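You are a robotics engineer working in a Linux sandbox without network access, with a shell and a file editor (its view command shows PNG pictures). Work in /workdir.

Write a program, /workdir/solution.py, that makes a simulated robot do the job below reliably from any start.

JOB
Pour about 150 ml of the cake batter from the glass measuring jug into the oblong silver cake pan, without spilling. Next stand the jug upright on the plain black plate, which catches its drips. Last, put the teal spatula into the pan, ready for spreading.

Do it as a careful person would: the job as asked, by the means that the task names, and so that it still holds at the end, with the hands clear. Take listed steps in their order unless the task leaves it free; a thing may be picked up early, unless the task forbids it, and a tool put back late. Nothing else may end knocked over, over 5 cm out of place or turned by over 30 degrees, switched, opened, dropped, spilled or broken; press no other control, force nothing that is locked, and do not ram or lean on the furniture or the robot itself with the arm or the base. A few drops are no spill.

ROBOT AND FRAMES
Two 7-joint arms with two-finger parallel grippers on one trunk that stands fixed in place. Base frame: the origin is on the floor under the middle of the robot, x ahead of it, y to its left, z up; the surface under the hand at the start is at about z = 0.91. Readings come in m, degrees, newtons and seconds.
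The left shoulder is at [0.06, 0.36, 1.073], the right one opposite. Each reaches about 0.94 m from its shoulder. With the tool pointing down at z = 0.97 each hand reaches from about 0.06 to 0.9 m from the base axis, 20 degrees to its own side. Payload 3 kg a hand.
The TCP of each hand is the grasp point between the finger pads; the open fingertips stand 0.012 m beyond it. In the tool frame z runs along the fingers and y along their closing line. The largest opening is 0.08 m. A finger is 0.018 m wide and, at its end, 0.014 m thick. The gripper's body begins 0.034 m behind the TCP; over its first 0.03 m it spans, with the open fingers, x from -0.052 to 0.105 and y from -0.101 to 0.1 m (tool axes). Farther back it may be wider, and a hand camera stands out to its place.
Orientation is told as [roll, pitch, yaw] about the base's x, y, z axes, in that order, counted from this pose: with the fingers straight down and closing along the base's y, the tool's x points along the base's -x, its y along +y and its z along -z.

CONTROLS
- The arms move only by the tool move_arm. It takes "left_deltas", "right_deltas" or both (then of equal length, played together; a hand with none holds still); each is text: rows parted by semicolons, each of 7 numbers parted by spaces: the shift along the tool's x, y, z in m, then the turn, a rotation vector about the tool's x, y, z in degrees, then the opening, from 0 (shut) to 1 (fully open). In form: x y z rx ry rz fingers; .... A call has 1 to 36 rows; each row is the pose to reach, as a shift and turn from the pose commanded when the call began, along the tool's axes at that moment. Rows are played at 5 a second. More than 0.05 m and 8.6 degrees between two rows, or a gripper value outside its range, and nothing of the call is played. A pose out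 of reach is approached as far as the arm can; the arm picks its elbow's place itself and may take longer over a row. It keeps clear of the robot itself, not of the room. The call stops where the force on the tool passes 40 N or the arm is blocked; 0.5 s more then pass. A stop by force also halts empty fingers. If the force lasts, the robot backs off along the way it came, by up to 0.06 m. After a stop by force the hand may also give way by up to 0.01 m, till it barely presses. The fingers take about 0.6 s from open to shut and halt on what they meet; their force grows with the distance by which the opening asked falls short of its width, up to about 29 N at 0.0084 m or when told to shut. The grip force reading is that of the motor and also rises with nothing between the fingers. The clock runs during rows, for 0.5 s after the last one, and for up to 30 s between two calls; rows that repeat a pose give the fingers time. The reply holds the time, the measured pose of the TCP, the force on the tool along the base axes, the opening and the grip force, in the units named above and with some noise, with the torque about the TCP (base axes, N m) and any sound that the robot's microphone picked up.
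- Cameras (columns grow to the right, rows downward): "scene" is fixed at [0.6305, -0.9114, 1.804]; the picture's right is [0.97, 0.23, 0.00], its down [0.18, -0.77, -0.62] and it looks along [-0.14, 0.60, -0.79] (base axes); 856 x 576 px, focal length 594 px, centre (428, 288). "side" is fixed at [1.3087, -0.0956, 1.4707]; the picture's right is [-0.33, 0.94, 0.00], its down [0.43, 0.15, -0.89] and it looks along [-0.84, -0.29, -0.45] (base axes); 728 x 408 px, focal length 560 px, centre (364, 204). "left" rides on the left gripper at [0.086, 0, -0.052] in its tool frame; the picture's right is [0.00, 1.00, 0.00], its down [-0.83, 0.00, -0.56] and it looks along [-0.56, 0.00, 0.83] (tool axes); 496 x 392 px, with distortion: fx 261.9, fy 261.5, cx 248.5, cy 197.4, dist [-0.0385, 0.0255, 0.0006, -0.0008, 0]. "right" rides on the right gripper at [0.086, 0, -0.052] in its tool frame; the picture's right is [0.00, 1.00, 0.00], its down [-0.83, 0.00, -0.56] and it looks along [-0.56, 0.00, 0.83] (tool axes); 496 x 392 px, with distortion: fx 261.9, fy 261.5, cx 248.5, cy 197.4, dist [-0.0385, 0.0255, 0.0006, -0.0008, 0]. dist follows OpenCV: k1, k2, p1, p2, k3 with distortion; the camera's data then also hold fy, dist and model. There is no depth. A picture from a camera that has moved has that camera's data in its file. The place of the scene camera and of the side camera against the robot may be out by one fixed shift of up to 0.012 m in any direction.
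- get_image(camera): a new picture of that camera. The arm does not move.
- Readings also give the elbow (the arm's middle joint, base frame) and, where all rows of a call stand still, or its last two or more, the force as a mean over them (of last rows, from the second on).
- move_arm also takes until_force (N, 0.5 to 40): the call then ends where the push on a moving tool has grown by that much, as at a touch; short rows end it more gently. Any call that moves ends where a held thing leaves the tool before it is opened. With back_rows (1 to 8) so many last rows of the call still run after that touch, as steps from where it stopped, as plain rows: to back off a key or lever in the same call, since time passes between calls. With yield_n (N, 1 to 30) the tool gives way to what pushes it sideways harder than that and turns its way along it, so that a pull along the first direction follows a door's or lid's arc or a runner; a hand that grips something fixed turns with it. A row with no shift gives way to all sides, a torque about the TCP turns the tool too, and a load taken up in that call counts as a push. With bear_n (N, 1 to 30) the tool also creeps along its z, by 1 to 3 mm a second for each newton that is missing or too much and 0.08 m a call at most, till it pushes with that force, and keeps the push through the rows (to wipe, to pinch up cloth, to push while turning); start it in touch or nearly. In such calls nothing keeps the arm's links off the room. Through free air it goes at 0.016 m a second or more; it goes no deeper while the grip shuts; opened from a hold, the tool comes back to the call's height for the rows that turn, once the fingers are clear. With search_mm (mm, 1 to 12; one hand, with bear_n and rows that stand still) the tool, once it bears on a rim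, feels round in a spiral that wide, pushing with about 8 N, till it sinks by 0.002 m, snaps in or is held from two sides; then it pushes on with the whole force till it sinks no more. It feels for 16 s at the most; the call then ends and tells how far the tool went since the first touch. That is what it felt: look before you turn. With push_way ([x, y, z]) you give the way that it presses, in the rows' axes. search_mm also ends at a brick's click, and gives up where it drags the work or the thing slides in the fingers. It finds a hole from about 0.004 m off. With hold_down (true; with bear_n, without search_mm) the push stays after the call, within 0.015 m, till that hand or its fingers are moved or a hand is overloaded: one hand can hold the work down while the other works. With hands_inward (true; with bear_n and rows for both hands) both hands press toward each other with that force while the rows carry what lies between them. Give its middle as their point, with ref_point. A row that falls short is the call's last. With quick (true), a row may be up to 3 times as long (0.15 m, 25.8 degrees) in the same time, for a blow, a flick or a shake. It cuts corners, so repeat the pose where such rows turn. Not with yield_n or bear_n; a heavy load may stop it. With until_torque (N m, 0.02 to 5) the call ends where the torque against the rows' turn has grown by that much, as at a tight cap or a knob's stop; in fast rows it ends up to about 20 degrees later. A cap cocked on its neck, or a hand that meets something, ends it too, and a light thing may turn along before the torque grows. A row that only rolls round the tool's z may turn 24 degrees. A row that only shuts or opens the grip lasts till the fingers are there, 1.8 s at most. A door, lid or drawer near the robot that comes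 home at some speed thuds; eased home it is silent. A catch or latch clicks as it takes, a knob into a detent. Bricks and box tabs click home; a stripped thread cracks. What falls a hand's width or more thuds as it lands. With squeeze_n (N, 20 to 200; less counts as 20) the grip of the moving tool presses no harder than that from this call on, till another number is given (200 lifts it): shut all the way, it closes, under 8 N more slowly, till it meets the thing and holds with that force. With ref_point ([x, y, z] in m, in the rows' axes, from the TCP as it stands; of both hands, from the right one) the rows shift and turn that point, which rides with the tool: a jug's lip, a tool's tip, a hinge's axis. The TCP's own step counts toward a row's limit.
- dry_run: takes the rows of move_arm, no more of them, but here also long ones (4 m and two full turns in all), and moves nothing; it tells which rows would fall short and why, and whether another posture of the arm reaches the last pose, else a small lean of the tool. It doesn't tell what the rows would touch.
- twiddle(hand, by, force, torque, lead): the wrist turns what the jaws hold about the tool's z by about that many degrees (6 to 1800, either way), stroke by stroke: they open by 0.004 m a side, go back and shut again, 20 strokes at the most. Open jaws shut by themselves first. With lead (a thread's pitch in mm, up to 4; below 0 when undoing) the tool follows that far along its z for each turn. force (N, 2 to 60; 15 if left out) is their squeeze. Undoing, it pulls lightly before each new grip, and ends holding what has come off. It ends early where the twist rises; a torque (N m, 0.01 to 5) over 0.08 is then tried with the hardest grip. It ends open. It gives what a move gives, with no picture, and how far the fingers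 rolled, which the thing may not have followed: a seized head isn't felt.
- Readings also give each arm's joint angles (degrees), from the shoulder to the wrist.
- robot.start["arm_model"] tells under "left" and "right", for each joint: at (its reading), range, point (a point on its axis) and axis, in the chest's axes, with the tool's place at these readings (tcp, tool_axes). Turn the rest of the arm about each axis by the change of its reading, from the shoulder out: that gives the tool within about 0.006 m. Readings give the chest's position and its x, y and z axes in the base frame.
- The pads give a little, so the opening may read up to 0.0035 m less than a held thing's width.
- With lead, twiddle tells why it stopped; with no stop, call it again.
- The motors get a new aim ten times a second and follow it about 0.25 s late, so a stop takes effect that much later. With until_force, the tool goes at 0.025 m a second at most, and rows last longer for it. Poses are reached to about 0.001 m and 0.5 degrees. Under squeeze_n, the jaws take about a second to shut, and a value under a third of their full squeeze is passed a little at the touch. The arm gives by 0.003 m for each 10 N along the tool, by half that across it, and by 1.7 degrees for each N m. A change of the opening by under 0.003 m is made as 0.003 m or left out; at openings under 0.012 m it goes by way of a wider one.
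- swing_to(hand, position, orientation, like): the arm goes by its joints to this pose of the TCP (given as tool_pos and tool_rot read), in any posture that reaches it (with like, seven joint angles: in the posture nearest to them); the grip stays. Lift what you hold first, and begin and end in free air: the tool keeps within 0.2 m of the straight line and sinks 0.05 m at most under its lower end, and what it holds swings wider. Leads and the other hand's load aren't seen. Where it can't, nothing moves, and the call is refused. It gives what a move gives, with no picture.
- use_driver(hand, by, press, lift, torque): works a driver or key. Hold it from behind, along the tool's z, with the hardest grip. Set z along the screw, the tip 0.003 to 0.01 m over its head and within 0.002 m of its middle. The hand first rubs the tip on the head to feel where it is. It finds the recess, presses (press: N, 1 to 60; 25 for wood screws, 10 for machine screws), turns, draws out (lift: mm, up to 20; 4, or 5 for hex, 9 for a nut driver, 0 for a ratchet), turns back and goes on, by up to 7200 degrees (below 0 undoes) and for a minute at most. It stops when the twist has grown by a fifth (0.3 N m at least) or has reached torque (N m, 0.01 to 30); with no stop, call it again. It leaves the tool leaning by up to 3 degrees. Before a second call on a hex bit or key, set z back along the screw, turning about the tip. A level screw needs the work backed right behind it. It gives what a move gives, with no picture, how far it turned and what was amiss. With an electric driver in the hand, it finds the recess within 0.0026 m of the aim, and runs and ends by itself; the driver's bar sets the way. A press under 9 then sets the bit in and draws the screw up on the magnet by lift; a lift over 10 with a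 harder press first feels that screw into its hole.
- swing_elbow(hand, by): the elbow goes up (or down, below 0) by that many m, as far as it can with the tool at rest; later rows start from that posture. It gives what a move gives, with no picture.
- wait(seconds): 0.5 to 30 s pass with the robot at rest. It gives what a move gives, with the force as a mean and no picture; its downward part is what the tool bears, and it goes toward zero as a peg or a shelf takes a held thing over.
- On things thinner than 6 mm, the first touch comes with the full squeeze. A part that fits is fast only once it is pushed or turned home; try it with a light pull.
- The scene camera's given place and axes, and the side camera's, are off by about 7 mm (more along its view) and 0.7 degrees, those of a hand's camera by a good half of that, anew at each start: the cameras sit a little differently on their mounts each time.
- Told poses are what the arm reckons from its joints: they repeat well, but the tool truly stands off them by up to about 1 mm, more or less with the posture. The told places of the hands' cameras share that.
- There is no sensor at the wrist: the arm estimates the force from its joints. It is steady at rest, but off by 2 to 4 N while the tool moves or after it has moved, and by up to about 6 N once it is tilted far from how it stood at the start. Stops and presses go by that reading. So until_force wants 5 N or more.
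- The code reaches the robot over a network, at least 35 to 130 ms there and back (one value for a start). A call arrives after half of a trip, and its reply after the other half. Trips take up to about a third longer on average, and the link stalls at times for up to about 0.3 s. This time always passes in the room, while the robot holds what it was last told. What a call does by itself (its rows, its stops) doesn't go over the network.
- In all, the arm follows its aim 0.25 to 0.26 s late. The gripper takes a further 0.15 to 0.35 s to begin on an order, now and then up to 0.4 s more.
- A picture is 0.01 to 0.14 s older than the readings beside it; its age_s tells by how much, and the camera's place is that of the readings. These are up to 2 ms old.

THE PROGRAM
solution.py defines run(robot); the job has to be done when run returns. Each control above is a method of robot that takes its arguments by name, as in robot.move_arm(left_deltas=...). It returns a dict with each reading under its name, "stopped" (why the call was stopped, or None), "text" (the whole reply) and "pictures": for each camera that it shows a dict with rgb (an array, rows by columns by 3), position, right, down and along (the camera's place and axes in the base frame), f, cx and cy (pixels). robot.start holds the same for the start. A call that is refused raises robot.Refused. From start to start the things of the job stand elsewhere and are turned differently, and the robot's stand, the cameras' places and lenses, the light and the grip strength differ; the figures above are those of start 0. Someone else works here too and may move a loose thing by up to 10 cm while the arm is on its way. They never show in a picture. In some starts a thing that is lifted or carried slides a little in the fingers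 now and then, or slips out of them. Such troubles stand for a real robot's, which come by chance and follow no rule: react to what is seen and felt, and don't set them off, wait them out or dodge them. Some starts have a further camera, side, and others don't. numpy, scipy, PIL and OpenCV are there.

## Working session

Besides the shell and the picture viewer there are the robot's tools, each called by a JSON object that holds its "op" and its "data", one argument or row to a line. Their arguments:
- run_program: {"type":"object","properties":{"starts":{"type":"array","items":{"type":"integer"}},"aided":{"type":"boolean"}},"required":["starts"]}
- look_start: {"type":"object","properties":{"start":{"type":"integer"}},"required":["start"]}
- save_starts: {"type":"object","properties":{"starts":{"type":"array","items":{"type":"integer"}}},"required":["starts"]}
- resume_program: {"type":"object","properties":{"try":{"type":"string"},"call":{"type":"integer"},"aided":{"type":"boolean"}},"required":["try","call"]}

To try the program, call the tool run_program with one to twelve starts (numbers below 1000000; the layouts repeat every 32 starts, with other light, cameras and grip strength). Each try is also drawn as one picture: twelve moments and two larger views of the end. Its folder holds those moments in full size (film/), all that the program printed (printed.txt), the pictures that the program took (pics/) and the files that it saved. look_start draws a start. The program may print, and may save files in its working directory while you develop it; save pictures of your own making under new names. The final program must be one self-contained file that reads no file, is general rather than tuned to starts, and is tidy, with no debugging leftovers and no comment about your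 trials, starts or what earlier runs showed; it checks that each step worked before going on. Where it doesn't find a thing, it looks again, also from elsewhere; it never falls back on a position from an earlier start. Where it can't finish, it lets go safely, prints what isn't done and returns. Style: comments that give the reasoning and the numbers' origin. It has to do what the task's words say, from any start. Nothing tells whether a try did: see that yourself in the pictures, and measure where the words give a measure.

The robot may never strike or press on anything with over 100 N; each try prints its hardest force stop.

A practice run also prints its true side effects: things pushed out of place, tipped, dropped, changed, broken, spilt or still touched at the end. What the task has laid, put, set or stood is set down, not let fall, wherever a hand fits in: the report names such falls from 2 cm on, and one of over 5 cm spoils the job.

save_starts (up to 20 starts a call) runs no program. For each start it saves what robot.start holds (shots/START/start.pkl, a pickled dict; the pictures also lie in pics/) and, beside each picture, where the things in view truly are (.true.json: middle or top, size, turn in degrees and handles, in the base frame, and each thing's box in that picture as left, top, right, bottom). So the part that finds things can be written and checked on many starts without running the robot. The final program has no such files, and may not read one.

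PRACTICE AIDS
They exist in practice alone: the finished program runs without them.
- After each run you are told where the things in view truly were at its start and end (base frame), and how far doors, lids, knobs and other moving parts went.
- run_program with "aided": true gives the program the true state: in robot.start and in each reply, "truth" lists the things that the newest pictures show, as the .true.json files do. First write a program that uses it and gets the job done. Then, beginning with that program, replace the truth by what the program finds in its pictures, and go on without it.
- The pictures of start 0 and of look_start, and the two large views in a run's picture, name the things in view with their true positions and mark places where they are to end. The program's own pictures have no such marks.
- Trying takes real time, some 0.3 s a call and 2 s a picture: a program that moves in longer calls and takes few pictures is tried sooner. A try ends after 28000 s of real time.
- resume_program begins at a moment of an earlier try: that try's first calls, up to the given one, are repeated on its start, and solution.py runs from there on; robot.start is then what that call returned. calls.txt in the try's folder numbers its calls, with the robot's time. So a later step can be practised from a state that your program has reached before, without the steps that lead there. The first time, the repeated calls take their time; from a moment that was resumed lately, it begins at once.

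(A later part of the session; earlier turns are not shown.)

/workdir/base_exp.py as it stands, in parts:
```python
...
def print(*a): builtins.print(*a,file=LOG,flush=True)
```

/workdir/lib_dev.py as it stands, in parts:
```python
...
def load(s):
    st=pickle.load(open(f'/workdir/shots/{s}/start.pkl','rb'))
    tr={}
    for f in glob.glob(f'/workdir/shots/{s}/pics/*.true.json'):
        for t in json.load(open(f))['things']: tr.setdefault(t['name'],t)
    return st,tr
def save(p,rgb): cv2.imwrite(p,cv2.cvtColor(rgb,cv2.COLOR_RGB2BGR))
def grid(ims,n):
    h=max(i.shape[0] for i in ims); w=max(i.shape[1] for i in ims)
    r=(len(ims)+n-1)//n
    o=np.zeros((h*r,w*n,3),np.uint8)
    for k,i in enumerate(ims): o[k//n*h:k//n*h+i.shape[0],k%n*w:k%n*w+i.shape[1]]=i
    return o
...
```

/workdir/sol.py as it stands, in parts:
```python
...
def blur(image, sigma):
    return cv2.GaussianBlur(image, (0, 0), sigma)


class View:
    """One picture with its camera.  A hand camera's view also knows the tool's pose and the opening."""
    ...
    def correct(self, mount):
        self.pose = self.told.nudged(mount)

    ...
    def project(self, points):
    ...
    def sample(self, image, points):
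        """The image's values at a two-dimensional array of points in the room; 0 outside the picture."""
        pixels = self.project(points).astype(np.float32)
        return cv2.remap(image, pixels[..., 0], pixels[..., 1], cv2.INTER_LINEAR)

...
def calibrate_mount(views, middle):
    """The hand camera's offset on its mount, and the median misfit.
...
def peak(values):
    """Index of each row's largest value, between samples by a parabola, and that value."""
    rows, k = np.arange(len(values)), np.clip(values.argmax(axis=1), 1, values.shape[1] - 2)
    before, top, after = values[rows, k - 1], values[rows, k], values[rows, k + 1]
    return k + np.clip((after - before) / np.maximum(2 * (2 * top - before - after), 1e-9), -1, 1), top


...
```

```bash
cd /workdir; cat src/c_jug.py; cat base_exp.py; cat lib_dev.py; cat viz.py
```

```text
# ---------------------------------------------------------------- the jug

# The jug's frame: origin under the middle of its foot, x toward the spout, z up.  Its wall is a cone.
JUG_FLARE = 0.125                       # growth of the radius with height
JUG_OUTER, JUG_INNER = 0.0472, 0.0435   # the wall's radii, carried down to z = 0
JUG_FLOOR = 0.005
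JUG_LIP = np.array([0.071, 0.0, 0.108])

# Clear glass hardly shows, so the jug is tracked by its two red scales.  For each: its bearing from
# the spout, the heights of its long and short bars, and its lettering as boxes (from and to in degrees
# beside the spine, middle height and half height in mm).
JUG_SCALES = (
    (-49.4, (24.6, 41.6, 56.1, 70.2), (16.5, 33.8, 49.2, 63.1),
     [(-14.6, 15.0, 88.6, 6.5), (-24.0, -18.4, 70.2, 5.3), (-41.4, -38.4, 56.1, 5.3), (-33.4, -18.4, 56.1, 5.3),
      (-21.4, -18.0, 41.6, 5.3), (-34.2, -18.8, 24.6, 5.3)]
     + [(a, b, z, 4.0) for z in (56.1, 70.2) for a, b in ((20.4, 27.8), (30.8, 39.4))]
     + [(a, b, z, 4.0) for z in (24.6, 41.6) for a, b in ((21.4, 26.2), (29.2, 38.0))]),
    (108.2, (20.0, 35.2, 48.8, 61.0, 72.8), (12.0, 27.8, 42.2, 55.0, 67.0),
     [(-7.8, 8.4, 87.0, 6.2), (-34.5, -17.8, 20.0, 5.6)]
     + [(-38.2, -17.4, z, 5.6) for z in (35.2, 48.8, 61.0, 72.8)]
     + [(a, b, z, 4.0) for z in (48.8, 61.0, 72.8) for a, b in ((20.0, 27.8), (30.0, 38.8))]
     + [(a, b, z, 4.0) for z in (20.0, 35.2) for a, b in ((20.6, 25.4), (28.0, 37.0))]))


def jug_ink():
    """The red print as points 0.5 mm apart: their places, outward normals and inked areas."""
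    bearing, z = np.meshgrid(np.arange(-180, 180, 0.5), np.arange(5, 100, 0.5))
    ink = np.zeros_like(z)
    for spine, long_bars, short_bars, letters in JUG_SCALES:
        strokes = ([(-15.3, 15.3, h, 1.8) for h in long_bars] + [(-9.3, 9.3, h, 1.1) for h in short_bars]
                   + [(-1.1, 1.1, 45.0, 33.0)])
        for boxes, cover in ((letters, 0.75), (strokes, 1.0)):
            for a, b, h, half in boxes:
                inside = (bearing >= spine + a) & (bearing <= spine + b)
                ink = np.maximum(ink, cover * inside * np.clip((half - abs(z - h)) / 0.5 + 0.5, 0, 1))
    bearing, z, ink = np.radians(bearing[ink > 0]), z[ink > 0] / 1000, ink[ink > 0]
    radius = JUG_OUTER + JUG_FLARE * z
    normals = np.c_[np.cos(bearing), np.sin(bearing), np.full_like(z, -JUG_FLARE)]
    return np.c_[normals[:, :2] * radius[:, None], z], normals, ink * radius * np.radians(0.5) * 0.0005


INK_POINTS, INK_NORMALS, INK_AREAS = jug_ink()


def volume(depth):
    """What the jug holds when the batter stands at this height on its axis."""
    cube = lambda z: (JUG_INNER + JUG_FLARE * z) ** 3
    return 1e6 * np.pi * (cube(depth) - cube(JUG_FLOOR)) / (3 * JUG_FLARE)


def redness(view):
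    return (view.rgb[..., 0] - view.rgb[..., 1]) / (view.grey + 20)


def ink_in_view(view, jug, depth, every=1):
    """Pixels and projected areas of the ink that the batter doesn't hide; which of it is on the near wall."""
    points = jug(INK_POINTS[::every])
    sight = view.pose.p - points
    facing = np.sum(sight * (INK_NORMALS[::every] @ jug.R.T), axis=1)
    shown = (facing > 0) | (points[:, 2] > jug((0, 0, depth))[2])
    distance = np.maximum(-sight @ view.pose.R[:, 2], 0.02)
    area = INK_AREAS[::every] * every * shown * np.abs(facing) * view.focal[0] ** 2 / distance ** 3
    return view.project(points), area, facing > 0


class PrintMatch:
    """Compares a view with the print as it would look, both cut to detail of the strokes' size."""

    def __init__(self, view, jug, depth, sigma):
        self.view, self.depth, self.sigma = view, depth, sigma
        pixels = ink_in_view(view, jug, depth, 7)[0]
        size = np.array(view.grey.shape[::-1])
        self.corner = np.clip(pixels.min(axis=0) - 25, 0, size - 8).astype(int)
        far = np.clip(pixels.max(axis=0) + 25, self.corner + 8, size).astype(int)
        window = np.s_[self.corner[1]:far[1], self.corner[0]:far[0]]
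        self.clear = view.clear[window]
        self.seen = self.detail(blur(redness(view)[window], sigma))
        self.used = (blur(sum(self.draw(jug)), 2 + sigma) > 0.03) & (self.clear > 0)

    def detail(self, image):
        wide = 3 + 2 * self.sigma
        return image - blur(image * self.clear, wide) / (blur(self.clear, wide) + 1e-6)

    def draw(self, jug):
        """The share of each pixel that ink covers, on the near and on the far wall."""
        pixels, area, near = ink_in_view(self.view, jug, self.depth)
        height, width = self.clear.shape
        pixels = pixels - self.corner
        inside = np.all((pixels >= 0) & (pixels < (width - 1, height - 1)), axis=1)
        cell, part = pixels[inside].astype(int), pixels[inside] % 1
        index = (near[inside] * height + cell[:, 1]) * width + cell[:, 0]
        total = sum(np.bincount(index + dx + dy * width,
                                area[inside] * abs(1 - dx - part[:, 0]) * abs(1 - dy - part[:, 1]), 2 * height * width)
                    for dx in (0, 1) for dy in (0, 1))
        return total.reshape(2, height, width).astype(np.float32)

    def compare(self, jug):
        """The misfit at each pixel, and the share of the view's detail that the print explains."""
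        seen = self.seen[self.used]
        if len(seen) < 100:
            return np.zeros(len(seen)), 0.0
        # The camera smears colour by about a pixel.  Far ink is paler, so each wall gets its own gain.
        drawn = np.array([self.detail(blur(wall, np.hypot(self.sigma, 1.0)))[self.used] for wall in self.draw(jug)])
        gains = np.maximum(np.linalg.solve(drawn @ drawn.T + 1e-2 * np.eye(2), drawn @ seen), 0)
        misfit = (seen - gains @ drawn) / seen.std()
        return misfit, 1 - np.mean(misfit ** 2)


def fit_print(views, place, depth, spread, sigmas=(2.5, 0.7)):
    """Lay the print onto the views.  place(step, view) is the jug's pose for a step from the first guess,
    spread how large that step's parts may be expected to be.  Gives the step and the match (0 to 1)."""
    spread = np.array(spread)
    step, match = np.zeros(len(spread)), 0.0
    for sigma in sigmas:
        matches = [PrintMatch(view, place(step * spread, view), depth, sigma) for view in views]

        def misfit(x):
            # Neighbouring pixels err alike, so about 100 of them count as one measurement.
            return np.concatenate([0.1 * m.compare(place(x * spread, m.view))[0] for m in matches] + [x])

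        def slopes(x):
            here = misfit(x)
            return np.array([(misfit(x + 0.02 * e) - here) / 0.02 for e in np.eye(len(x))]).T

        step = least_squares(misfit, step, slopes, loss='soft_l1', f_scale=0.3, max_nfev=10, xtol=1e-3, ftol=1e-4).x
        match = np.mean([m.compare(place(step * spread, m.view))[1] for m in matches])
    return step * spread, match


def wall_cut(depth, slope, bearing):
    """Where the surface z = depth + slope * x meets the inner wall, in the jug's frame."""
    rise = slope * np.cos(bearing)
    z = (depth + JUG_INNER * rise) / (1 - JUG_FLARE * rise)
    radius = JUG_INNER + JUG_FLARE * z
    return np.stack([radius * np.cos(bearing), radius * np.sin(bearing), z], axis=-1)


def edge_contrast(view, jug, depths, slope):
    """For each bearing and depth: how much brighter the view is inside the batter's edge than outside,
    and whether that counts.  It doesn't on the near side, where the surface meets the batter's own flank."""
    bearing = np.radians(np.arange(0, 360, 3.0))[:, None]
    local = wall_cut(depths, slope, bearing)
    edge, out = jug(local), np.stack([np.cos(bearing), np.sin(bearing), 0 * bearing], axis=-1) @ jug.R.T
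    sight = edge - view.pose.p
    pixel = np.linalg.norm(sight, axis=-1, keepdims=True) / view.focal[0]
    # Green tells pale batter from the red print as well as from a dark ground.
    green = np.log(blur(view.rgb[..., 1], 0.6) + 15)
    inner, outer = edge - 1.3 * pixel * out, edge + 1.3 * pixel * out
    counts = view.sees(inner) & view.sees(outer) & (np.sum(sight * out, axis=-1) > 0) & (local[..., 2] > JUG_FLOOR)
    return (view.sample(green, inner) - view.sample(green, outer)) * counts, counts


def read_surface(views, jug, slopes=(0.0,), low=0.007, high=0.080):
    """The batter's height on the jug's axis, its slope toward the spout, and the share of its edge that shows."""
    depths, best = np.arange(low, high, 0.0002), (-np.inf,)
    for slope in slopes:
        contrast, counts = map(np.concatenate, zip(*[edge_contrast(view, jug, depths, slope) for view in views]))
        score = blur((np.tanh(contrast / 0.25).sum(axis=0) / (counts.sum(axis=0) + 20))[None], 1.5)[0]
        k = score.argmax()
        best = max(best, (score[k], depths[k], slope, np.sum(contrast[:, k] > 0.04) / (counts[:, k].sum() + 1)))
    return best[1:]


import numpy as np, cv2, pickle, json
from scipy.spatial.transform import Rotation as Rot, Slerp
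R0=np.diag([-1.,1,-1])
CAM_T=np.array([0.086,0,-0.052])
def rz(a): return Rot.from_euler('z',a,degrees=True).as_matrix()
def ry(a): return Rot.from_euler('y',a,degrees=True).as_matrix()
def rx(a): return Rot.from_euler('x',a,degrees=True).as_matrix()
class Arm:
    def __init__(s,robot,side):
        s.robot=robot; s.side=side; s.last=robot.start; s.grip=1.0 if robot.start[side+'_gripper_width']>0.07 else 0.0; s.sync()
    def meas(s):
        return np.array(s.last[s.side+'_tool_pos']),Rot.from_euler('xyz',s.last[s.side+'_tool_rot'],degrees=True).as_matrix()@R0
    def sync(s): s.p,s.R=s.meas()
    def play(s,poses,grip=None,**kw):
        if grip is not None: s.grip=grip
        for i in range(0,len(poses),36):
            ch=poses[i:i+36]
            rows=['%.5f %.5f %.5f %.3f %.3f %.3f %.4f'%(*(s.R.T@(p-s.p)),*Rot.from_matrix(s.R.T@R).as_rotvec(degrees=True),s.grip) for p,R in ch]
            s.last=s.robot.move_arm(**{s.side+'_deltas':';'.join(rows)},**kw)
            if s.last['stopped']:
                print('STOP',s.last['stopped']); s.sync(); return s.last
            s.p,s.R=ch[-1]
        return s.last
    def line(s,p,R=None,v=0.035,w=6,p0=None,Ra=None):
        p=np.array(p,float); R=s.R if R is None else R
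        p0=s.p if p0 is None else p0; Ra=s.R if Ra is None else Ra
        rv=Rot.from_matrix(R@Ra.T).as_rotvec()
        n=int(max(1,np.ceil(np.linalg.norm(p-p0)/v),np.ceil(np.degrees(np.linalg.norm(rv))/w)))
        return [(p0+(p-p0)*k/n,Rot.from_rotvec(rv*k/n).as_matrix()@Ra) for k in range(1,n+1)]
    def go(s,p,R=None,v=0.035,w=6,grip=None,hold=1,**kw):
        L=s.line(p,R,v,w); L+= [L[-1]]*hold
        return s.play(L,grip,**kw)
    def show(s,tag=''):
        l=s.last; k=s.side
        print(tag,l['time'],l[k+'_tool_pos'],l[k+'_tool_rot'],'F',l[k+'_wrist_force'],'T',l[k+'_ft_torque'],'w',l[k+'_gripper_width'],l[k+'_grip_force'],'q',l[k+'_joint angles'])
def thing(r,name):
    for t in r['truth']:
        if t['name']==name: return t
LOG=open('log.txt','w')
import builtins
def print(*a): builtins.print(*a,file=LOG,flush=True)
import pickle, json, numpy as np, cv2, glob
def load(s):
    st=pickle.load(open(f'/workdir/shots/{s}/start.pkl','rb'))
    tr={}
    for f in glob.glob(f'/workdir/shots/{s}/pics/*.true.json'):
        for t in json.load(open(f))['things']: tr.setdefault(t['name'],t)
    return st,tr
def save(p,rgb): cv2.imwrite(p,cv2.cvtColor(rgb,cv2.COLOR_RGB2BGR))
def grid(ims,n):
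    h=max(i.shape[0] for i in ims); w=max(i.shape[1] for i in ims)
    r=(len(ims)+n-1)//n
    o=np.zeros((h*r,w*n,3),np.uint8)
    for k,i in enumerate(ims): o[k//n*h:k//n*h+i.shape[0],k%n*w:k%n*w+i.shape[1]]=i
    return o
from scipy.spatial.transform import Rotation as Rot
from scipy.optimize import least_squares
class Cam:
    def __init__(s,p,corr=None):
        s.pic=p; s.rgb=p['rgb']
        A=np.array([p['right'],p['down'],p['along']],float).T
        u,_,vt=np.linalg.svd(A); s.R0=u@vt; s.p0=np.array(p['position'],float)
        s.fx=p['f']; s.fy=p.get('fy',p['f']); s.cx=p['cx']; s.cy=p['cy']; s.d=np.array(p.get('dist',[0]*5),float)
        s.K=np.array([[s.fx,0,s.cx],[0,s.fy,s.cy],[0,0,1]])
        s.set(np.zeros(6) if corr is None else corr)
    def set(s,c):
        s.p=s.p0+s.R0@c[:3]; s.R=s.R0@Rot.from_rotvec(c[3:6]).as_matrix()
    def proj(s,P):
        q=(np.asarray(P,float)-s.p)@s.R
        z=np.maximum(q[...,2],1e-4); x=q[...,0]/z; y=q[...,1]/z
        k1,k2,p1,p2,k3=s.d; r2=x*x+y*y; f=1+r2*(k1+r2*(k2+r2*k3))
        return np.stack([s.fx*(x*f+2*p1*x*y+p2*(r2+2*x*x))+s.cx,s.fy*(y*f+p1*(r2+2*y*y)+2*p2*x*y)+s.cy],-1)
    def rays(s,uv):
        n=cv2.undistortPoints(np.asarray(uv,float).reshape(-1,1,2),s.K,s.d).reshape(-1,2)
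        d=np.c_[n,np.ones(len(n))]@s.R.T
        return d/np.linalg.norm(d,axis=1,keepdims=True)
    def hit(s,uv,z):
        d=s.rays(uv); return s.p+d*((z-s.p[2])/d[:,2])[:,None]
    def sample(s,P,img=None,interp=cv2.INTER_LINEAR):
        uv=s.proj(P).astype(np.float32)
        return cv2.remap(s.rgb if img is None else img,uv[...,0],uv[...,1],interp)
def plane(x0,x1,y0,y1,z,res):
    X,Y=np.meshgrid(np.arange(x0,x1,res),np.arange(y0,y1,res),indexing='ij')
    return np.stack([X,Y,np.full_like(X,z)],-1)
def handeye(cams,c,z=0.91,free_z=True,half=0.22):
    res=0.001
    G=plane(c[0]-half,c[0]+half,c[1]-half,c[1]+half,z,res)
    sift=cv2.SIFT_create(1500)
    F=[]
    for cam in cams:
        cam.set(np.zeros(6))
        im=cv2.cvtColor(cam.sample(G),cv2.COLOR_RGB2GRAY)
        k,d=sift.detectAndCompute(im,None)
        pt=np.array([q.pt for q in k]); P=np.c_[c[0]-half+pt[:,1]*res,c[1]-half+pt[:,0]*res,np.full(len(pt),z)]
        F.append((P,d,cam.proj(P)))
    M=[]
    for i in range(len(cams)):
        for j in range(i+1,len(cams)):
            ms=cv2.BFMatcher().knnMatch(F[i][1],F[j][1],k=2)
            g=[(m.queryIdx,m.trainIdx) for m,n in ms if m.distance<.7*n.distance and np.linalg.norm(F[i][0][m.queryIdx]-F[j][0][m.trainIdx])<0.02]
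            if len(g)>8:
                g=np.array(g); M.append((i,j,F[i][2][g[:,0]],F[j][2][g[:,1]]))
    def f(x):
        for cam in cams: cam.set(x[:6])
        zz=z+x[6]*free_z
        return np.concatenate([(cams[i].hit(a,zz)-cams[j].hit(b,zz))[:,:2].ravel()*1000 for i,j,a,b in M]+[x[:3]/0.004,x[3:6]/0.007,x[6:]/0.003])
    r=least_squares(f,np.zeros(7),loss='cauchy',f_scale=0.5,x_scale=0.001)
    f(r.x)
    return r.x,np.median(np.abs(r.fun)),sum(len(m[2]) for m in M)
from sol import *
from lib_dev import save,grid
def overlay(w,J,d,crop=None,k=2.4,text='',slope=0):
    x0,y0,x1,y1=crop or (0,80,260,392)
    im=cv2.resize(np.clip(w.rgb[y0:y1,x0:x1]*1.25,0,255).astype(np.uint8),None,fx=k,fy=k,interpolation=cv2.INTER_CUBIC)
    f=lambda uv:((uv-(x0,y0)+0.5)*k-0.5)
    for spine,lb,sb,letters in JUG_SCALES:
        for a,b,h,half in letters+[(-15.3,15.3,h,1.8) for h in lb]:
            A=np.radians(spine+np.r_[np.linspace(a,b,5),np.linspace(b,a,5)]); z=np.r_[[h-half]*5,[h+half]*5]/1000; r=JUG_OUTER+JUG_FLARE*z
            cv2.polylines(im,[(f(w.project(J(np.c_[r*np.cos(A),r*np.sin(A),z])))*16).astype(np.int32)],True,(0,255,255),1,cv2.LINE_AA,4)
    for p in f(w.project(J(wall_cut(d,slope,np.radians(np.arange(0,360,6.)))))): cv2.circle(im,(int(p[0]),int(p[1])),1,(0,0,255),-1)
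    cv2.putText(im,text,(5,20),0,.6,(255,255,0),2)
    return im
```

```bash
cd /workdir; cat solution.py | sed -n '42,200p'; cat t1.py; ls runs/006_start1; cat runs/006_start1/log.txt | cut -c1-220
```

```text
def run(robot):
    try: exp(robot)
    finally: pickle.dump(out,open('views.pkl','wb'))
out=[]
def exp(robot):
    a=Arm(robot,'right'); l=Arm(robot,'left')
    def pic(tag,cam='right'):
        r=robot.get_image(camera=cam); out.append((tag,r,a.last))
        j=thing(r,'glass measuring jug')
        if j:
            p,R=a.meas(); print('   ',tag,'in hand',np.round(R.T@(j['centre']-p)*1000,1),'tilt',j['tilt'],'hand',np.round(np.degrees(np.arcsin(R[2,1])),1),'w',a.last['right_gripper_width'],a.last['right_grip_force'],a.last['right_wrist_force'][2])
        return r
    j=thing(robot.start,'glass measuring jug'); pan=np.array(thing(robot.start,'oblong cake pan')['centre'])
    slant,z0={-96:(7,0.077),-83:(4,0.077),-91:(9.5,0.076),-89:(7,0.077)}[int(j['yaw'])]
    print(slant,z0)
    Rj=rz(j['yaw']); ax=np.r_[j['centre'][:2],0.91]+Rj@[0.0168,0,0]
    l.go([0.45,0.25,1.3])
    def looks(tag):
      for yaw,pitch,d in [(-60,-10,0.24),(0,-20,0.22),(0,25,0.24),(60,-15,.24),(120,0,.24),(60,0,.24)]:
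        R=rz(yaw)@ry(pitch)@R0
        p=ax+[0,0,0.07]-R@np.array([-0.56,0,0.83])*d-R@CAM_T
        a.go(p,R); r=robot.get_image(camera='right'); out.append((tag,r,a.last))
    looks('look')
    G=ry(-slant)@rz(90)@R0; g=np.array([-0.076,0,z0])
    R=Rj@G; p=ax+Rj@g
    a.go(p-R[:,2]*0.05+[0,0,0.05],R,grip=1)
    a.go(p-R[:,2]*0.05,R)
    a.go(p,R,v=0.01); a.show('at'); pic('at')
    a.go(p,R,grip=0,hold=6); a.show('shut'); pic('shut')
    a.go(p+[0,0,0.02],R,v=0.004); a.go(p+[0,0,0.11],R,v=0.012); pic('lift')
    LIP=np.array([0.071,0,0.108])
    def pose(th):
        J=rz(-87)@ry(th); t=np.radians(th)
        lip=np.r_[pan[:2]+[0,-0.02],0.995+max(0.0,0.108*np.cos(t)-0.025*np.sin(t))]
        return lip+J@(g-LIP),J@G
    def tilt(t0,t1,w=2.5):
        n=int(np.ceil(abs(t1-t0)/w)); r=a.play([pose(t) for t in np.linspace(t0,t1,n+1)[1:]]+[pose(t1)])
        if r['stopped']: pic('stopped'); raise SystemExit
    a.go(*pose(0),v=0.015); pic('up0')
    for th in (50,58,64,70,75,80):
        tilt(0,th-10); tilt(th-10,th,1.0); pic('t%d_0'%th)
        a.last=robot.wait(seconds=8); pic('t%d_8'%th); pic('t%d_8'%th,'side')
        tilt(th,0); a.last=robot.wait(seconds=1); pic('up%d'%th)
    a.go(p+[0,0,0.11],R,v=0.015); a.go(p+[0,0,0.02],R,v=0.01)
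    a.go(p-[0,0,0.01],R,v=0.002,until_force=5); a.show('down'); pic('down')
    a.go(a.p,a.R,grip=1,hold=6); a.go(a.p-R[:,2]*0.08,v=0.015)
    looks('look2')
    for yaw,pitch,d in [(0,0,0.3),(0,25,0.3),(60,0,.3)]:
        R=rz(yaw)@ry(pitch)@R0
        p=pan-R@np.array([-0.56,0,0.83])*d-R@CAM_T
        a.go(p,R); pic('pan')
import pickle,sys,time
from viz import *
np.set_printoptions(precision=1,suppress=True,linewidth=150)
def puddle(w,c,z=0.928):
    th=np.radians(np.arange(0,360,4.)); rs=np.arange(0.008,0.09,0.0003); c=np.array(c,float)
    g=np.log(blur(w.rgb[...,0],0.6)+15)
    for it in range(4):
        P=np.stack([c[0]+rs*np.cos(th)[:,None],c[1]+rs*np.sin(th)[:,None],z+0*rs*th[:,None]],-1)
        d=-np.gradient(blur(w.sample(g,P),1.5),axis=1)
        k,_=peak(d); r=rs[0]+k*0.0003; E=c+r[:,None]*np.c_[np.cos(th),np.sin(th)]
        f=least_squares(lambda x:np.linalg.norm(E-x[:2],axis=1)-x[2],np.r_[c,np.median(r)],loss='cauchy',f_scale=0.001); c=f.x[:2]
    return f.x
ims=[]
for s,slant,z0 in ((0,7,.077),(1,4,.077),(3,9.5,.076)):
    v=pickle.load(open(f'runs/006_start{s}/views.pkl','rb'))
    V=[(t,View(r['pictures']['right'],l['right_gripper_width']),[x for x in r['truth'] if 'jug' in x['name']],l) for t,r,l in v if 'right' in r['pictures']]
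    side={t:View(r['pictures']['side']) for t,r,l in v if 'side' in r['pictures']}
    pan=[x for r in v for x in r[1]['truth'] if 'cake' in x['name']][0]['centre']
    looks=[x[1] for x in V if x[0]=='look']; j=V[0][2][0]
    mount,e=calibrate_mount(looks,j['centre'])
    for x in V: x[1].correct(mount)
    J=level_pose(*j['centre'][:2],0.91,j['yaw'])@Pose((0.0168,0,0))
    pl=lambda st,view=None:J.nudged(np.r_[st[:2],0,0,0,st[2]])
    st,m=fit_print(looks,pl,0.04,(0.004,0.004,0.05)); J0=pl(st); d0,_,q=read_surface(looks,J0); V0=volume(d0); print(s,'V0',V0)
    H=None; d=d0
    for t,w,j,l in V:
        if t=='pan': print('   pan',puddle(w,(pan[0],pan[1]-0.02))*1000)
        if t in('look','look2','pan','at') or t.endswith('_0'): continue
        if H is None: H=w.tool.inverse()@J0
        pl=lambda st,view:view.tool@H@Pose((-0.05,0,0.08)).nudged(np.r_[st[0],0,st[1],0,st[2],0])@Pose((0.05,0,-0.08))
        st,m=fit_print([w],pl,d,(0.0015,0.005,0.08),(4,2,0.7)); J=pl(st,w)
        if t=='shut': H=w.tool.inverse()@pl(st*[1,0,0],w)
        err=(J((-0.0168,0,0.0555))-j[0]['centre'])*1000
        if t[0]!='t':
            d,sl,q=read_surface([w],J,np.arange(-0.1,0.4,0.02)); ex='d %.1f slope %.1f out %.0f q %.2f'%(d*1000,np.degrees(np.arctan(sl)),V0-volume(d),q)
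            if t in ('up50','up70'): ims.append(overlay(w,J,d,slope=sl,k=2,text=f'{s} {t}'))
        else: ex='puddle %.1f'%(puddle(side[t],(pan[0],pan[1]-0.02))[2]*1000)
        print('  ',t,st*[1000,1000,57.3],'m %.2f tilt %.1f/%d'%(m,J.tilt,j[0]['tilt']),err,ex)
save('pics/a.png',grid(ims,3))
calls.txt
film
film.png
log.txt
pics
printed.txt
solution.py
views.pkl
4 0.077
at 27.2 [0.63, -0.499, 0.9872] [-4.1, 0.0, 6.9] F [0.4, -0.3, 0.2] T [0.03, 0.04, -0.03] w 0.0799 0.2 q [-11.4, 11.2, -1.5, 117.4, -4.6, 50.1, -16.8]
    at in hand [  0.  -56.7  26.3] tilt 0 hand -4.1 w 0.0799 0.2 0.2
shut 29.9 [0.6301, -0.4986, 0.9872] [-4.1, 0.0, 6.9] F [0.7, -0.3, -0.1] T [0.02, 0.09, -0.06] w 0.052 22.1 q [-11.4, 11.2, -1.5, 117.4, -4.7, 50.1, -16.7]
    shut in hand [  0.3 -58.1  26.4] tilt 0 hand -4.1 w 0.052 22.1 -0.1
    lift in hand [ -0.3 -57.2  30.5] tilt 3 hand -3.7 w 0.052 21.8 -7.5
    up0 in hand [ -0.2 -57.   30.7] tilt 3 hand -4.1 w 0.052 21.8 -6.6
    t50_0 in hand [ -0.5 -56.4  30.8] tilt 53 hand 45.9 w 0.052 22.1 -5.1
    t50_8 in hand [ -0.2 -56.7  30.5] tilt 53 hand 45.9 w 0.052 21.9 -5.2
    t50_8 in hand [ -0.2 -56.7  30.5] tilt 53 hand 45.9 w 0.052 21.9 -5.2
    up50 in hand [ -0.1 -56.9  31.2] tilt 4 hand -3.8 w 0.052 22.7 -7.5
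    t58_0 in hand [ -0.6 -57.2  31.3] tilt 61 hand 53.8 w 0.052 21.8 -4.2
    t58_8 in hand [ -0.6 -57.3  31.3] tilt 61 hand 53.8 w 0.052 22.2 -3.9
    t58_8 in hand [ -0.6 -57.3  31.3] tilt 61 hand 53.8 w 0.052 22.2 -3.9
    up58 in hand [ -0.3 -56.4  30.9] tilt 4 hand -3.9 w 0.052 21.5 -6.5
    t64_0 in hand [ -0.8 -55.7  31.3] tilt 67 hand 59.7 w 0.052 21.8 -2.5
    t64_8 in hand [ -0.6 -56.5  30.7] tilt 67 hand 59.7 w 0.052 22.4 -2.5
    t64_8 in hand [ -0.6 -56.5  30.7] tilt 67 hand 59.7 w 0.052 22.4 -2.5
    up64 in hand [ -0.3 -56.3  31. ] tilt 4 hand -3.9 w 0.052 21.6 -6.5
    t70_0 in hand [  0.1 -56.7  30.7] tilt 73 hand 65.9 w 0.052 22.3 -2.8
    t70_8 in hand [  0.1 -56.7  30.7] tilt 73 hand 65.9 w 0.052 21.9 -2.6
    t70_8 in hand [  0.1 -56.7  30.7] tilt 73 hand 65.9 w 0.052 21.9 -2.6
    up70 in hand [ -0.5 -57.   31.1] tilt 4 hand -3.9 w 0.052 22.3 -4.8
    t75_0 in hand [  0.1 -57.1  30.8] tilt 78 hand 70.9 w 0.052 21.5 -0.7
    t75_8 in hand [  0.2 -57.2  30.7] tilt 78 hand 70.9 w 0.052 21.5 -0.6
    t75_8 in hand [  0.2 -57.2  30.7] tilt 78 hand 70.9 w 0.052 21.5 -0.6
    up75 in hand [ -0.2 -56.9  30.8] tilt 4 hand -3.8 w 0.052 22.2 -5.7
    t80_0 in hand [ -0.6 -56.7  31.4] tilt 83 hand 76.0 w 0.052 22.0 -2.3
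    t80_8 in hand [ -0.6 -56.8  31.4] tilt 83 hand 76.0 w 0.052 21.8 -2.3
    t80_8 in hand [ -0.6 -56.8  31.4] tilt 83 hand 76.0 w 0.052 21.8 -2.3
    up80 in hand [ -0.4 -56.6  31.1] tilt 3 hand -3.9 w 0.052 21.7 -4.7
STOP stopped in row 10 (right hand): the force on the tool changed by as much as was asked; the commanded pose now lies on the row's line, as far along as the tool got
down 205.9 [0.6298, -0.4981, 0.9933] [-4.8, 0.1, 6.9] F [-0.5, -1.1, -5.6] T [0.45, 0.01, -0.02] w 0.052 22.3 q [-12.2, 10.6, -0.4, 117.3, -5.8, 50.7, -15.9]
    down in hand [ -0.1 -57.   30.2] tilt 2 hand -4.8 w 0.052 22.3 -5.6
    pan in hand [ -55.1 -373.1  183.7] tilt 0 hand 0.8 w 0.0799 0.1 -0.4
    pan in hand [ -51.4 -373.7  196.9] tilt 0 hand 0.9 w 0.0799 0.1 -0.2
    pan in hand [ 255.1 -161.9  183.6] tilt 0 hand 0.4 w 0.0799 0.0 -0.2
```

```bash
cd /workdir; cat > t3.py <<'E'
import pickle
from viz import *
v=pickle.load(open('runs/006_start1/views.pkl','rb'))
ims=[]
for t,r,l in v:
    if 'side' in r['pictures']:
        pan=[x for x in r['truth'] if 'cake' in x['name']][0]['centre']
        w=View(r['pictures']['side']); c=w.project(np.array(pan)+[0,0,0.03]).astype(int)
        im=r['pictures']['side']['rgb'][max(0,c[1]-110):c[1]+70,max(0,c[0]-120):c[0]+120]
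        im=cv2.resize(im,None,fx=2,fy=2,interpolation=cv2.INTER_CUBIC); cv2.putText(im,t,(5,20),0,.7,(255,255,0),2); ims.append(im)
for t,r,l in v:
    if t=='pan': ims.append(r['pictures']['right']['rgb'])
save('pics/a.png',grid(ims,3))
E
python t3.py
```

```text
(no output)
```

View /workdir/pics/a.png

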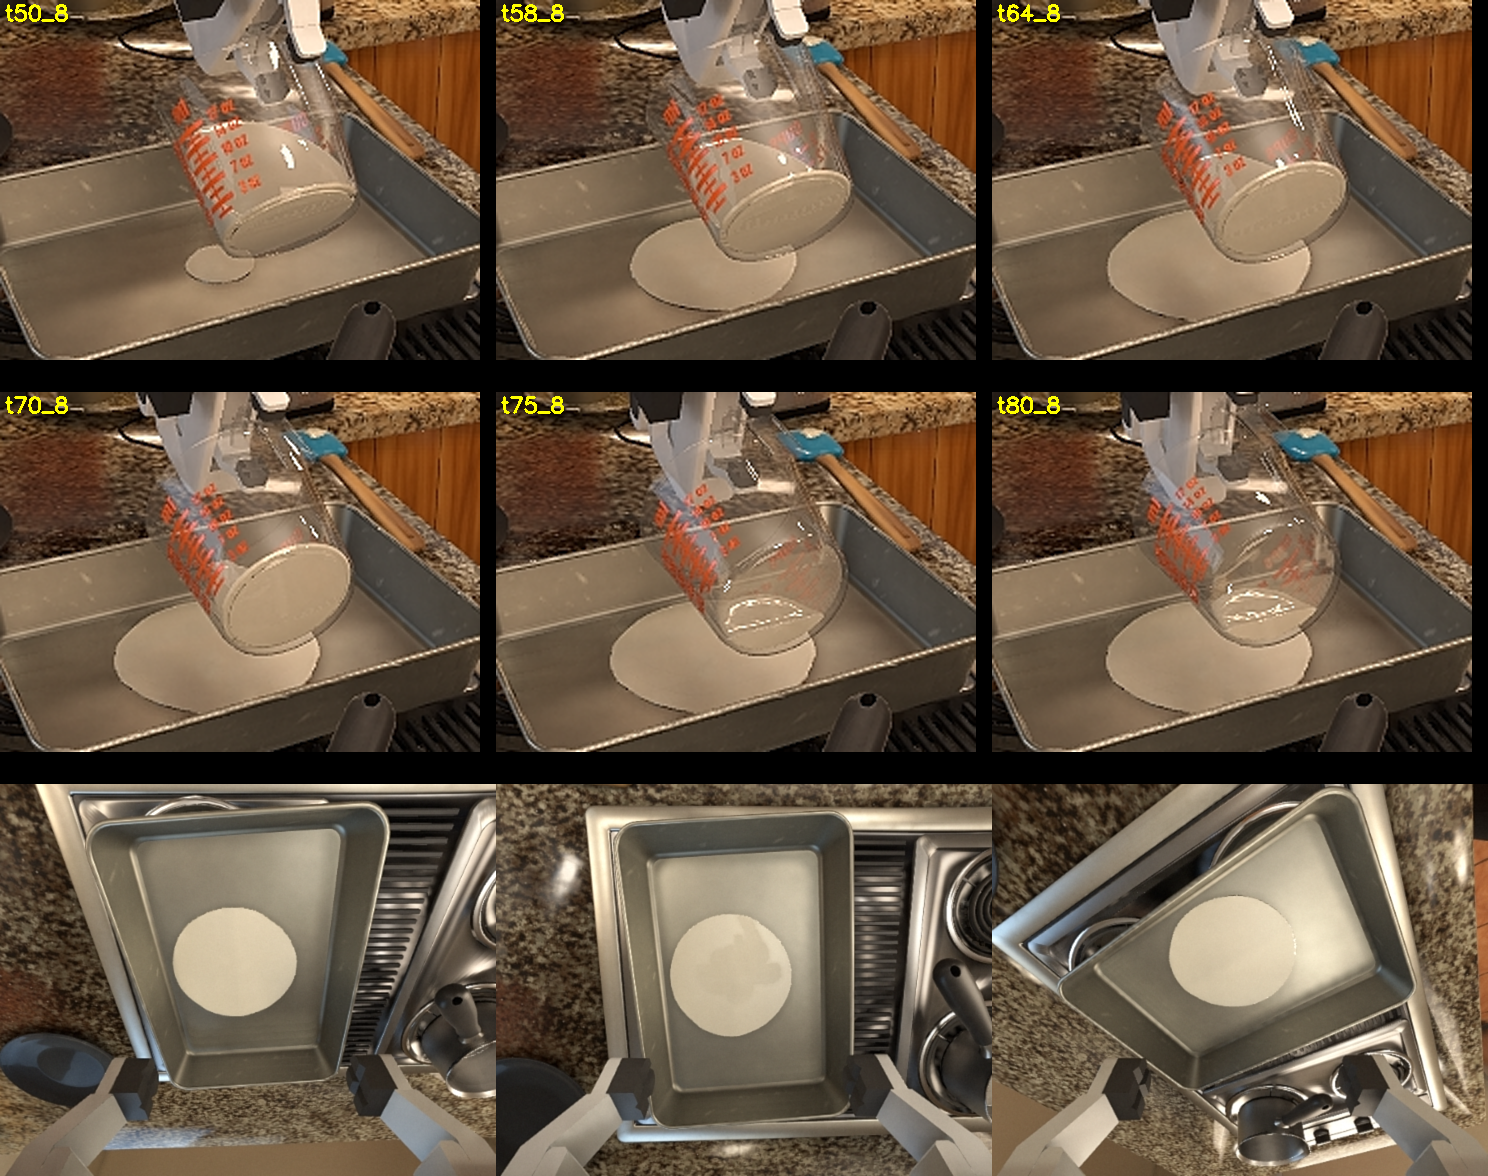

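```bash
cd /workdir; cat > t4.py <<'E'
import pickle,sys,time
from viz import *
np.set_printoptions(precision=1,suppress=True,linewidth=150)
def edge(w,c,z):
    th=np.radians(np.arange(0,360,4.)); rs=np.arange(0.008,0.088,0.0003); c=np.array(c,float)
    g=np.log(blur(w.rgb[...,0],0.6)+15)
    for it in range(4):
        P=np.stack([c[0]+rs*np.cos(th)[:,None],c[1]+rs*np.sin(th)[:,None],z+0*rs*th[:,None]],-1)
        d=-np.gradient(blur(w.sample(g,P),1.5),axis=1)
        k,_=peak(d); r=rs[0]+k*0.0003; E=c+r[:,None]*np.c_[np.cos(th),np.sin(th)]
        f=least_squares(lambda x:np.linalg.norm(E-x[:2],axis=1)-x[2],np.r_[c,np.median(r)],loss='cauchy',f_scale=0.001); c=f.x[:2]
    return f.x,np.median(abs(f.fun))
for s in (0,1,3):
    v=pickle.load(open(f'runs/006_start{s}/views.pkl','rb'))
    V=[(t,View(r['pictures']['right'],l['right_gripper_width']),[x for x in r['truth'] if 'jug' in x['name']],l) for t,r,l in v if 'right' in r['pictures']]
    side={t:View(r['pictures']['side']) for t,r,l in v if 'side' in r['pictures']}
    pan=np.array([x for r in v for x in r[1]['truth'] if 'cake' in x['name']][0]['centre'])
    looks=[x[1] for x in V if x[0]=='look']; j=V[0][2][0]
    mount,e=calibrate_mount(looks,j['centre'])
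    for x in V: x[1].correct(mount)
    print(s,pan)
    for z in (0.928,0.932,0.936,0.94):
      for t,w,j,l in V:
        if t=='pan':
            x,e=edge(w,(pan[0],pan[1]-0.02),z); print('  ',z,(x-np.r_[pan[:2],0])*1000,'%.2f'%(e*1000),end='')
      print()
    for t,w in side.items():
        x,e=edge(w,(pan[0],pan[1]-0.02),0.935); print('  ',t,(x-np.r_[pan[:2],0])*1000,'%.2f'%(e*1000))
E
python t4.py
```

```text
0 [ 0.6 -0.2  1. ]
   0.928 [  1.1 -18.7  73.2] 0.62   0.928 [  0.1 -18.7  72.8] 0.61   0.928 [  1.2 -17.2  72.9] 0.62
   0.932 [ -1.4 -18.5  72.2] 0.61   0.932 [ -0.5 -18.5  71.9] 0.60   0.932 [  0.  -19.1  71.8] 0.63
   0.936 [ -3.9 -18.3  71.1] 0.61   0.936 [ -1.1 -18.3  71.1] 0.60   0.936 [ -1.2 -21.   70.7] 0.63
   0.94 [ -6.4 -18.   70. ] 0.61   0.94 [ -1.7 -18.1  70.1] 0.59   0.94 [ -2.5 -22.9  69.7] 0.60
   t50_8 [-22.1 -33.6  73.2] 12.29
   t58_8 [ 15.6 -14.3  32.4] 0.47
   t64_8 [ 14.1 -16.6  58.7] 0.49
   t70_8 [ 14.  -17.9  71.5] 0.44
   t75_8 [ 13.6 -17.9  71.5] 0.64
   t80_8 [ 13.7 -17.9  71.5] 0.63
1 [ 0.7 -0.2  1. ]
   0.928 [ -0.6 -15.9  78.8] 0.59   0.928 [ -1.5 -15.9  78.7] 0.66   0.928 [ -1.  -15.3  78.4] 0.50
   0.932 [ -3.  -15.7  77.7] 0.58   0.932 [ -2.  -15.8  77.8] 0.66   0.932 [ -2.2 -17.3  77.3] 0.53
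   0.936 [ -5.5 -15.6  76.6] 0.57   0.936 [ -2.6 -15.7  76.8] 0.65   0.936 [ -3.3 -19.2  76.2] 0.52
   0.94 [ -7.9 -15.4  75.5] 0.56   0.94 [ -3.1 -15.6  75.9] 0.64   0.94 [ -4.5 -21.2  75.1] 0.52
   t50_8 [  8.8 -25.6  25.8] 0.65
   t58_8 [  8.7 -30.5  63.3] 0.41
   t64_8 [  8.8 -31.1  77. ] 0.80
   t70_8 [  8.7 -31.4  77.5] 0.89
   t75_8 [  8.7 -31.2  77.5] 0.87
   t80_8 [  8.6 -31.2  77.6] 0.68
3 [ 0.7 -0.1  1. ]
   0.928 [ -1.  -19.6  68.7] 0.38   0.928 [ -1.6 -19.9  68.7] 0.39   0.928 [ -0.6 -18.8  68.6] 0.29
   0.932 [ -3.4 -19.3  67.7] 0.37   0.932 [ -2.3 -19.7  67.9] 0.38   0.932 [ -1.9 -20.7  67.6] 0.30
   0.936 [ -5.9 -19.1  66.7] 0.37   0.936 [ -2.9 -19.5  67. ] 0.37   0.936 [ -3.1 -22.6  66.6] 0.30
   0.94 [ -8.3 -18.9  65.7] 0.36   0.94 [ -3.6 -19.3  66.1] 0.38   0.94 [ -4.4 -24.5  65.6] 0.29
   t50_8 [  3.1 -17.   46.3] 13.21
   t58_8 [ 12.2 -29.3  21. ] 0.59
   t64_8 [  7.6 -30.3  53.3] 0.42
   t70_8 [  8.  -30.2  68. ] 0.47
   t75_8 [  7.9 -30.3  68.4] 0.46
   t80_8 [  8.  -30.3  68.4] 0.40
```

```bash
cd /workdir; cat > t3.py <<'E'
import pickle
from viz import *
v=pickle.load(open('runs/006_start1/views.pkl','rb'))
ims=[]
for t,r,l in v:
    if 'side' in r['pictures'] and t in ('t50_8','t58_8','t64_8','t80_8'):
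        pan=[x for x in r['truth'] if 'cake' in x['name']][0]['centre']
        w=View(r['pictures']['side']); c=w.project(np.array(pan)+[0,-0.02,-0.02]).astype(int)
        im=r['pictures']['side']['rgb'][max(0,c[1]-45):c[1]+35,max(0,c[0]-65):c[0]+65]
        im=cv2.resize(im,None,fx=6,fy=6,interpolation=cv2.INTER_CUBIC); cv2.putText(im,t,(5,20),0,.7,(255,255,0),2); ims.append(im)
for t,r,l in v:
    if t in('up64','up80'): ims.append(cv2.resize(r['pictures']['right']['rgb'],None,fx=1.5,fy=1.5)[100:580])
save('pics/a.png',grid(ims,2))
E
python t3.py; cat runs/006_start1/printed.txt | head -30; ls runs/006_start1/pics | head -5;  python - <<'E'
import pickle
v=pickle.load(open('/workdir/runs/006_start1/views.pkl','rb'))
for t in v[-1][1]['truth']: print(t)
E
```

```text
000_left.json
000_left.png
000_right.json
000_right.png
000_scene.json
{'name': 'glass measuring jug', 'centre': [0.637, -0.555, 0.965], 'size': [0.176, 0.124, 0.111], 'yaw': -82.0, 'tilt': 0, 'foot_top_z': [0.91, 1.021]}
{'name': 'oblong cake pan', 'centre': [0.665, -0.182, 0.953], 'size': [0.241, 0.34, 0.058], 'yaw': 93.0, 'tilt': 0, 'foot_top_z': [0.924, 0.982]}
{'name': 'side plate', 'centre': [0.868, -0.487, 0.92], 'size': [0.2, 0.197, 0.02], 'yaw': -174.0, 'tilt': 0, 'foot_top_z': [0.91, 0.93]}
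{'name': 'teal spatula', 'centre': [0.413, -0.464, 0.915], 'size': [0.311, 0.058, 0.011], 'yaw': -93.0, 'tilt': 1, 'foot_top_z': [0.909, 0.922]}
{'name': 'top peninsula drawer', 'centre': [0.617, -0.335, 0.777], 'handles': [[0.384, -0.335, 0.794]], 'moves': 'slides', 'axis': [-1.0, 0.0, 0.0], 'now': 0.0, 'shut_open': [0.0, 0.475]}
{'name': 'far left burner knob', 'centre': [0.535, 0.319, 0.926], 'handles': [[0.535, 0.319, 0.934]], 'moves': 'turns', 'axis': [0.0, 0.0, 1.0], 'pivot': [0.535, 0.319, 0.91], 'now': 0.0, 'shut_open': [0.0, 200.0]}
{'name': 'far right burner knob', 'centre': [0.633, 0.319, 0.926], 'handles': [[0.633, 0.319, 0.934]], 'moves': 'turns', 'axis': [0.0, 0.0, 1.0], 'pivot': [0.633, 0.319, 0.91], 'now': 0.0, 'shut_open': [0.0, 200.0]}
```

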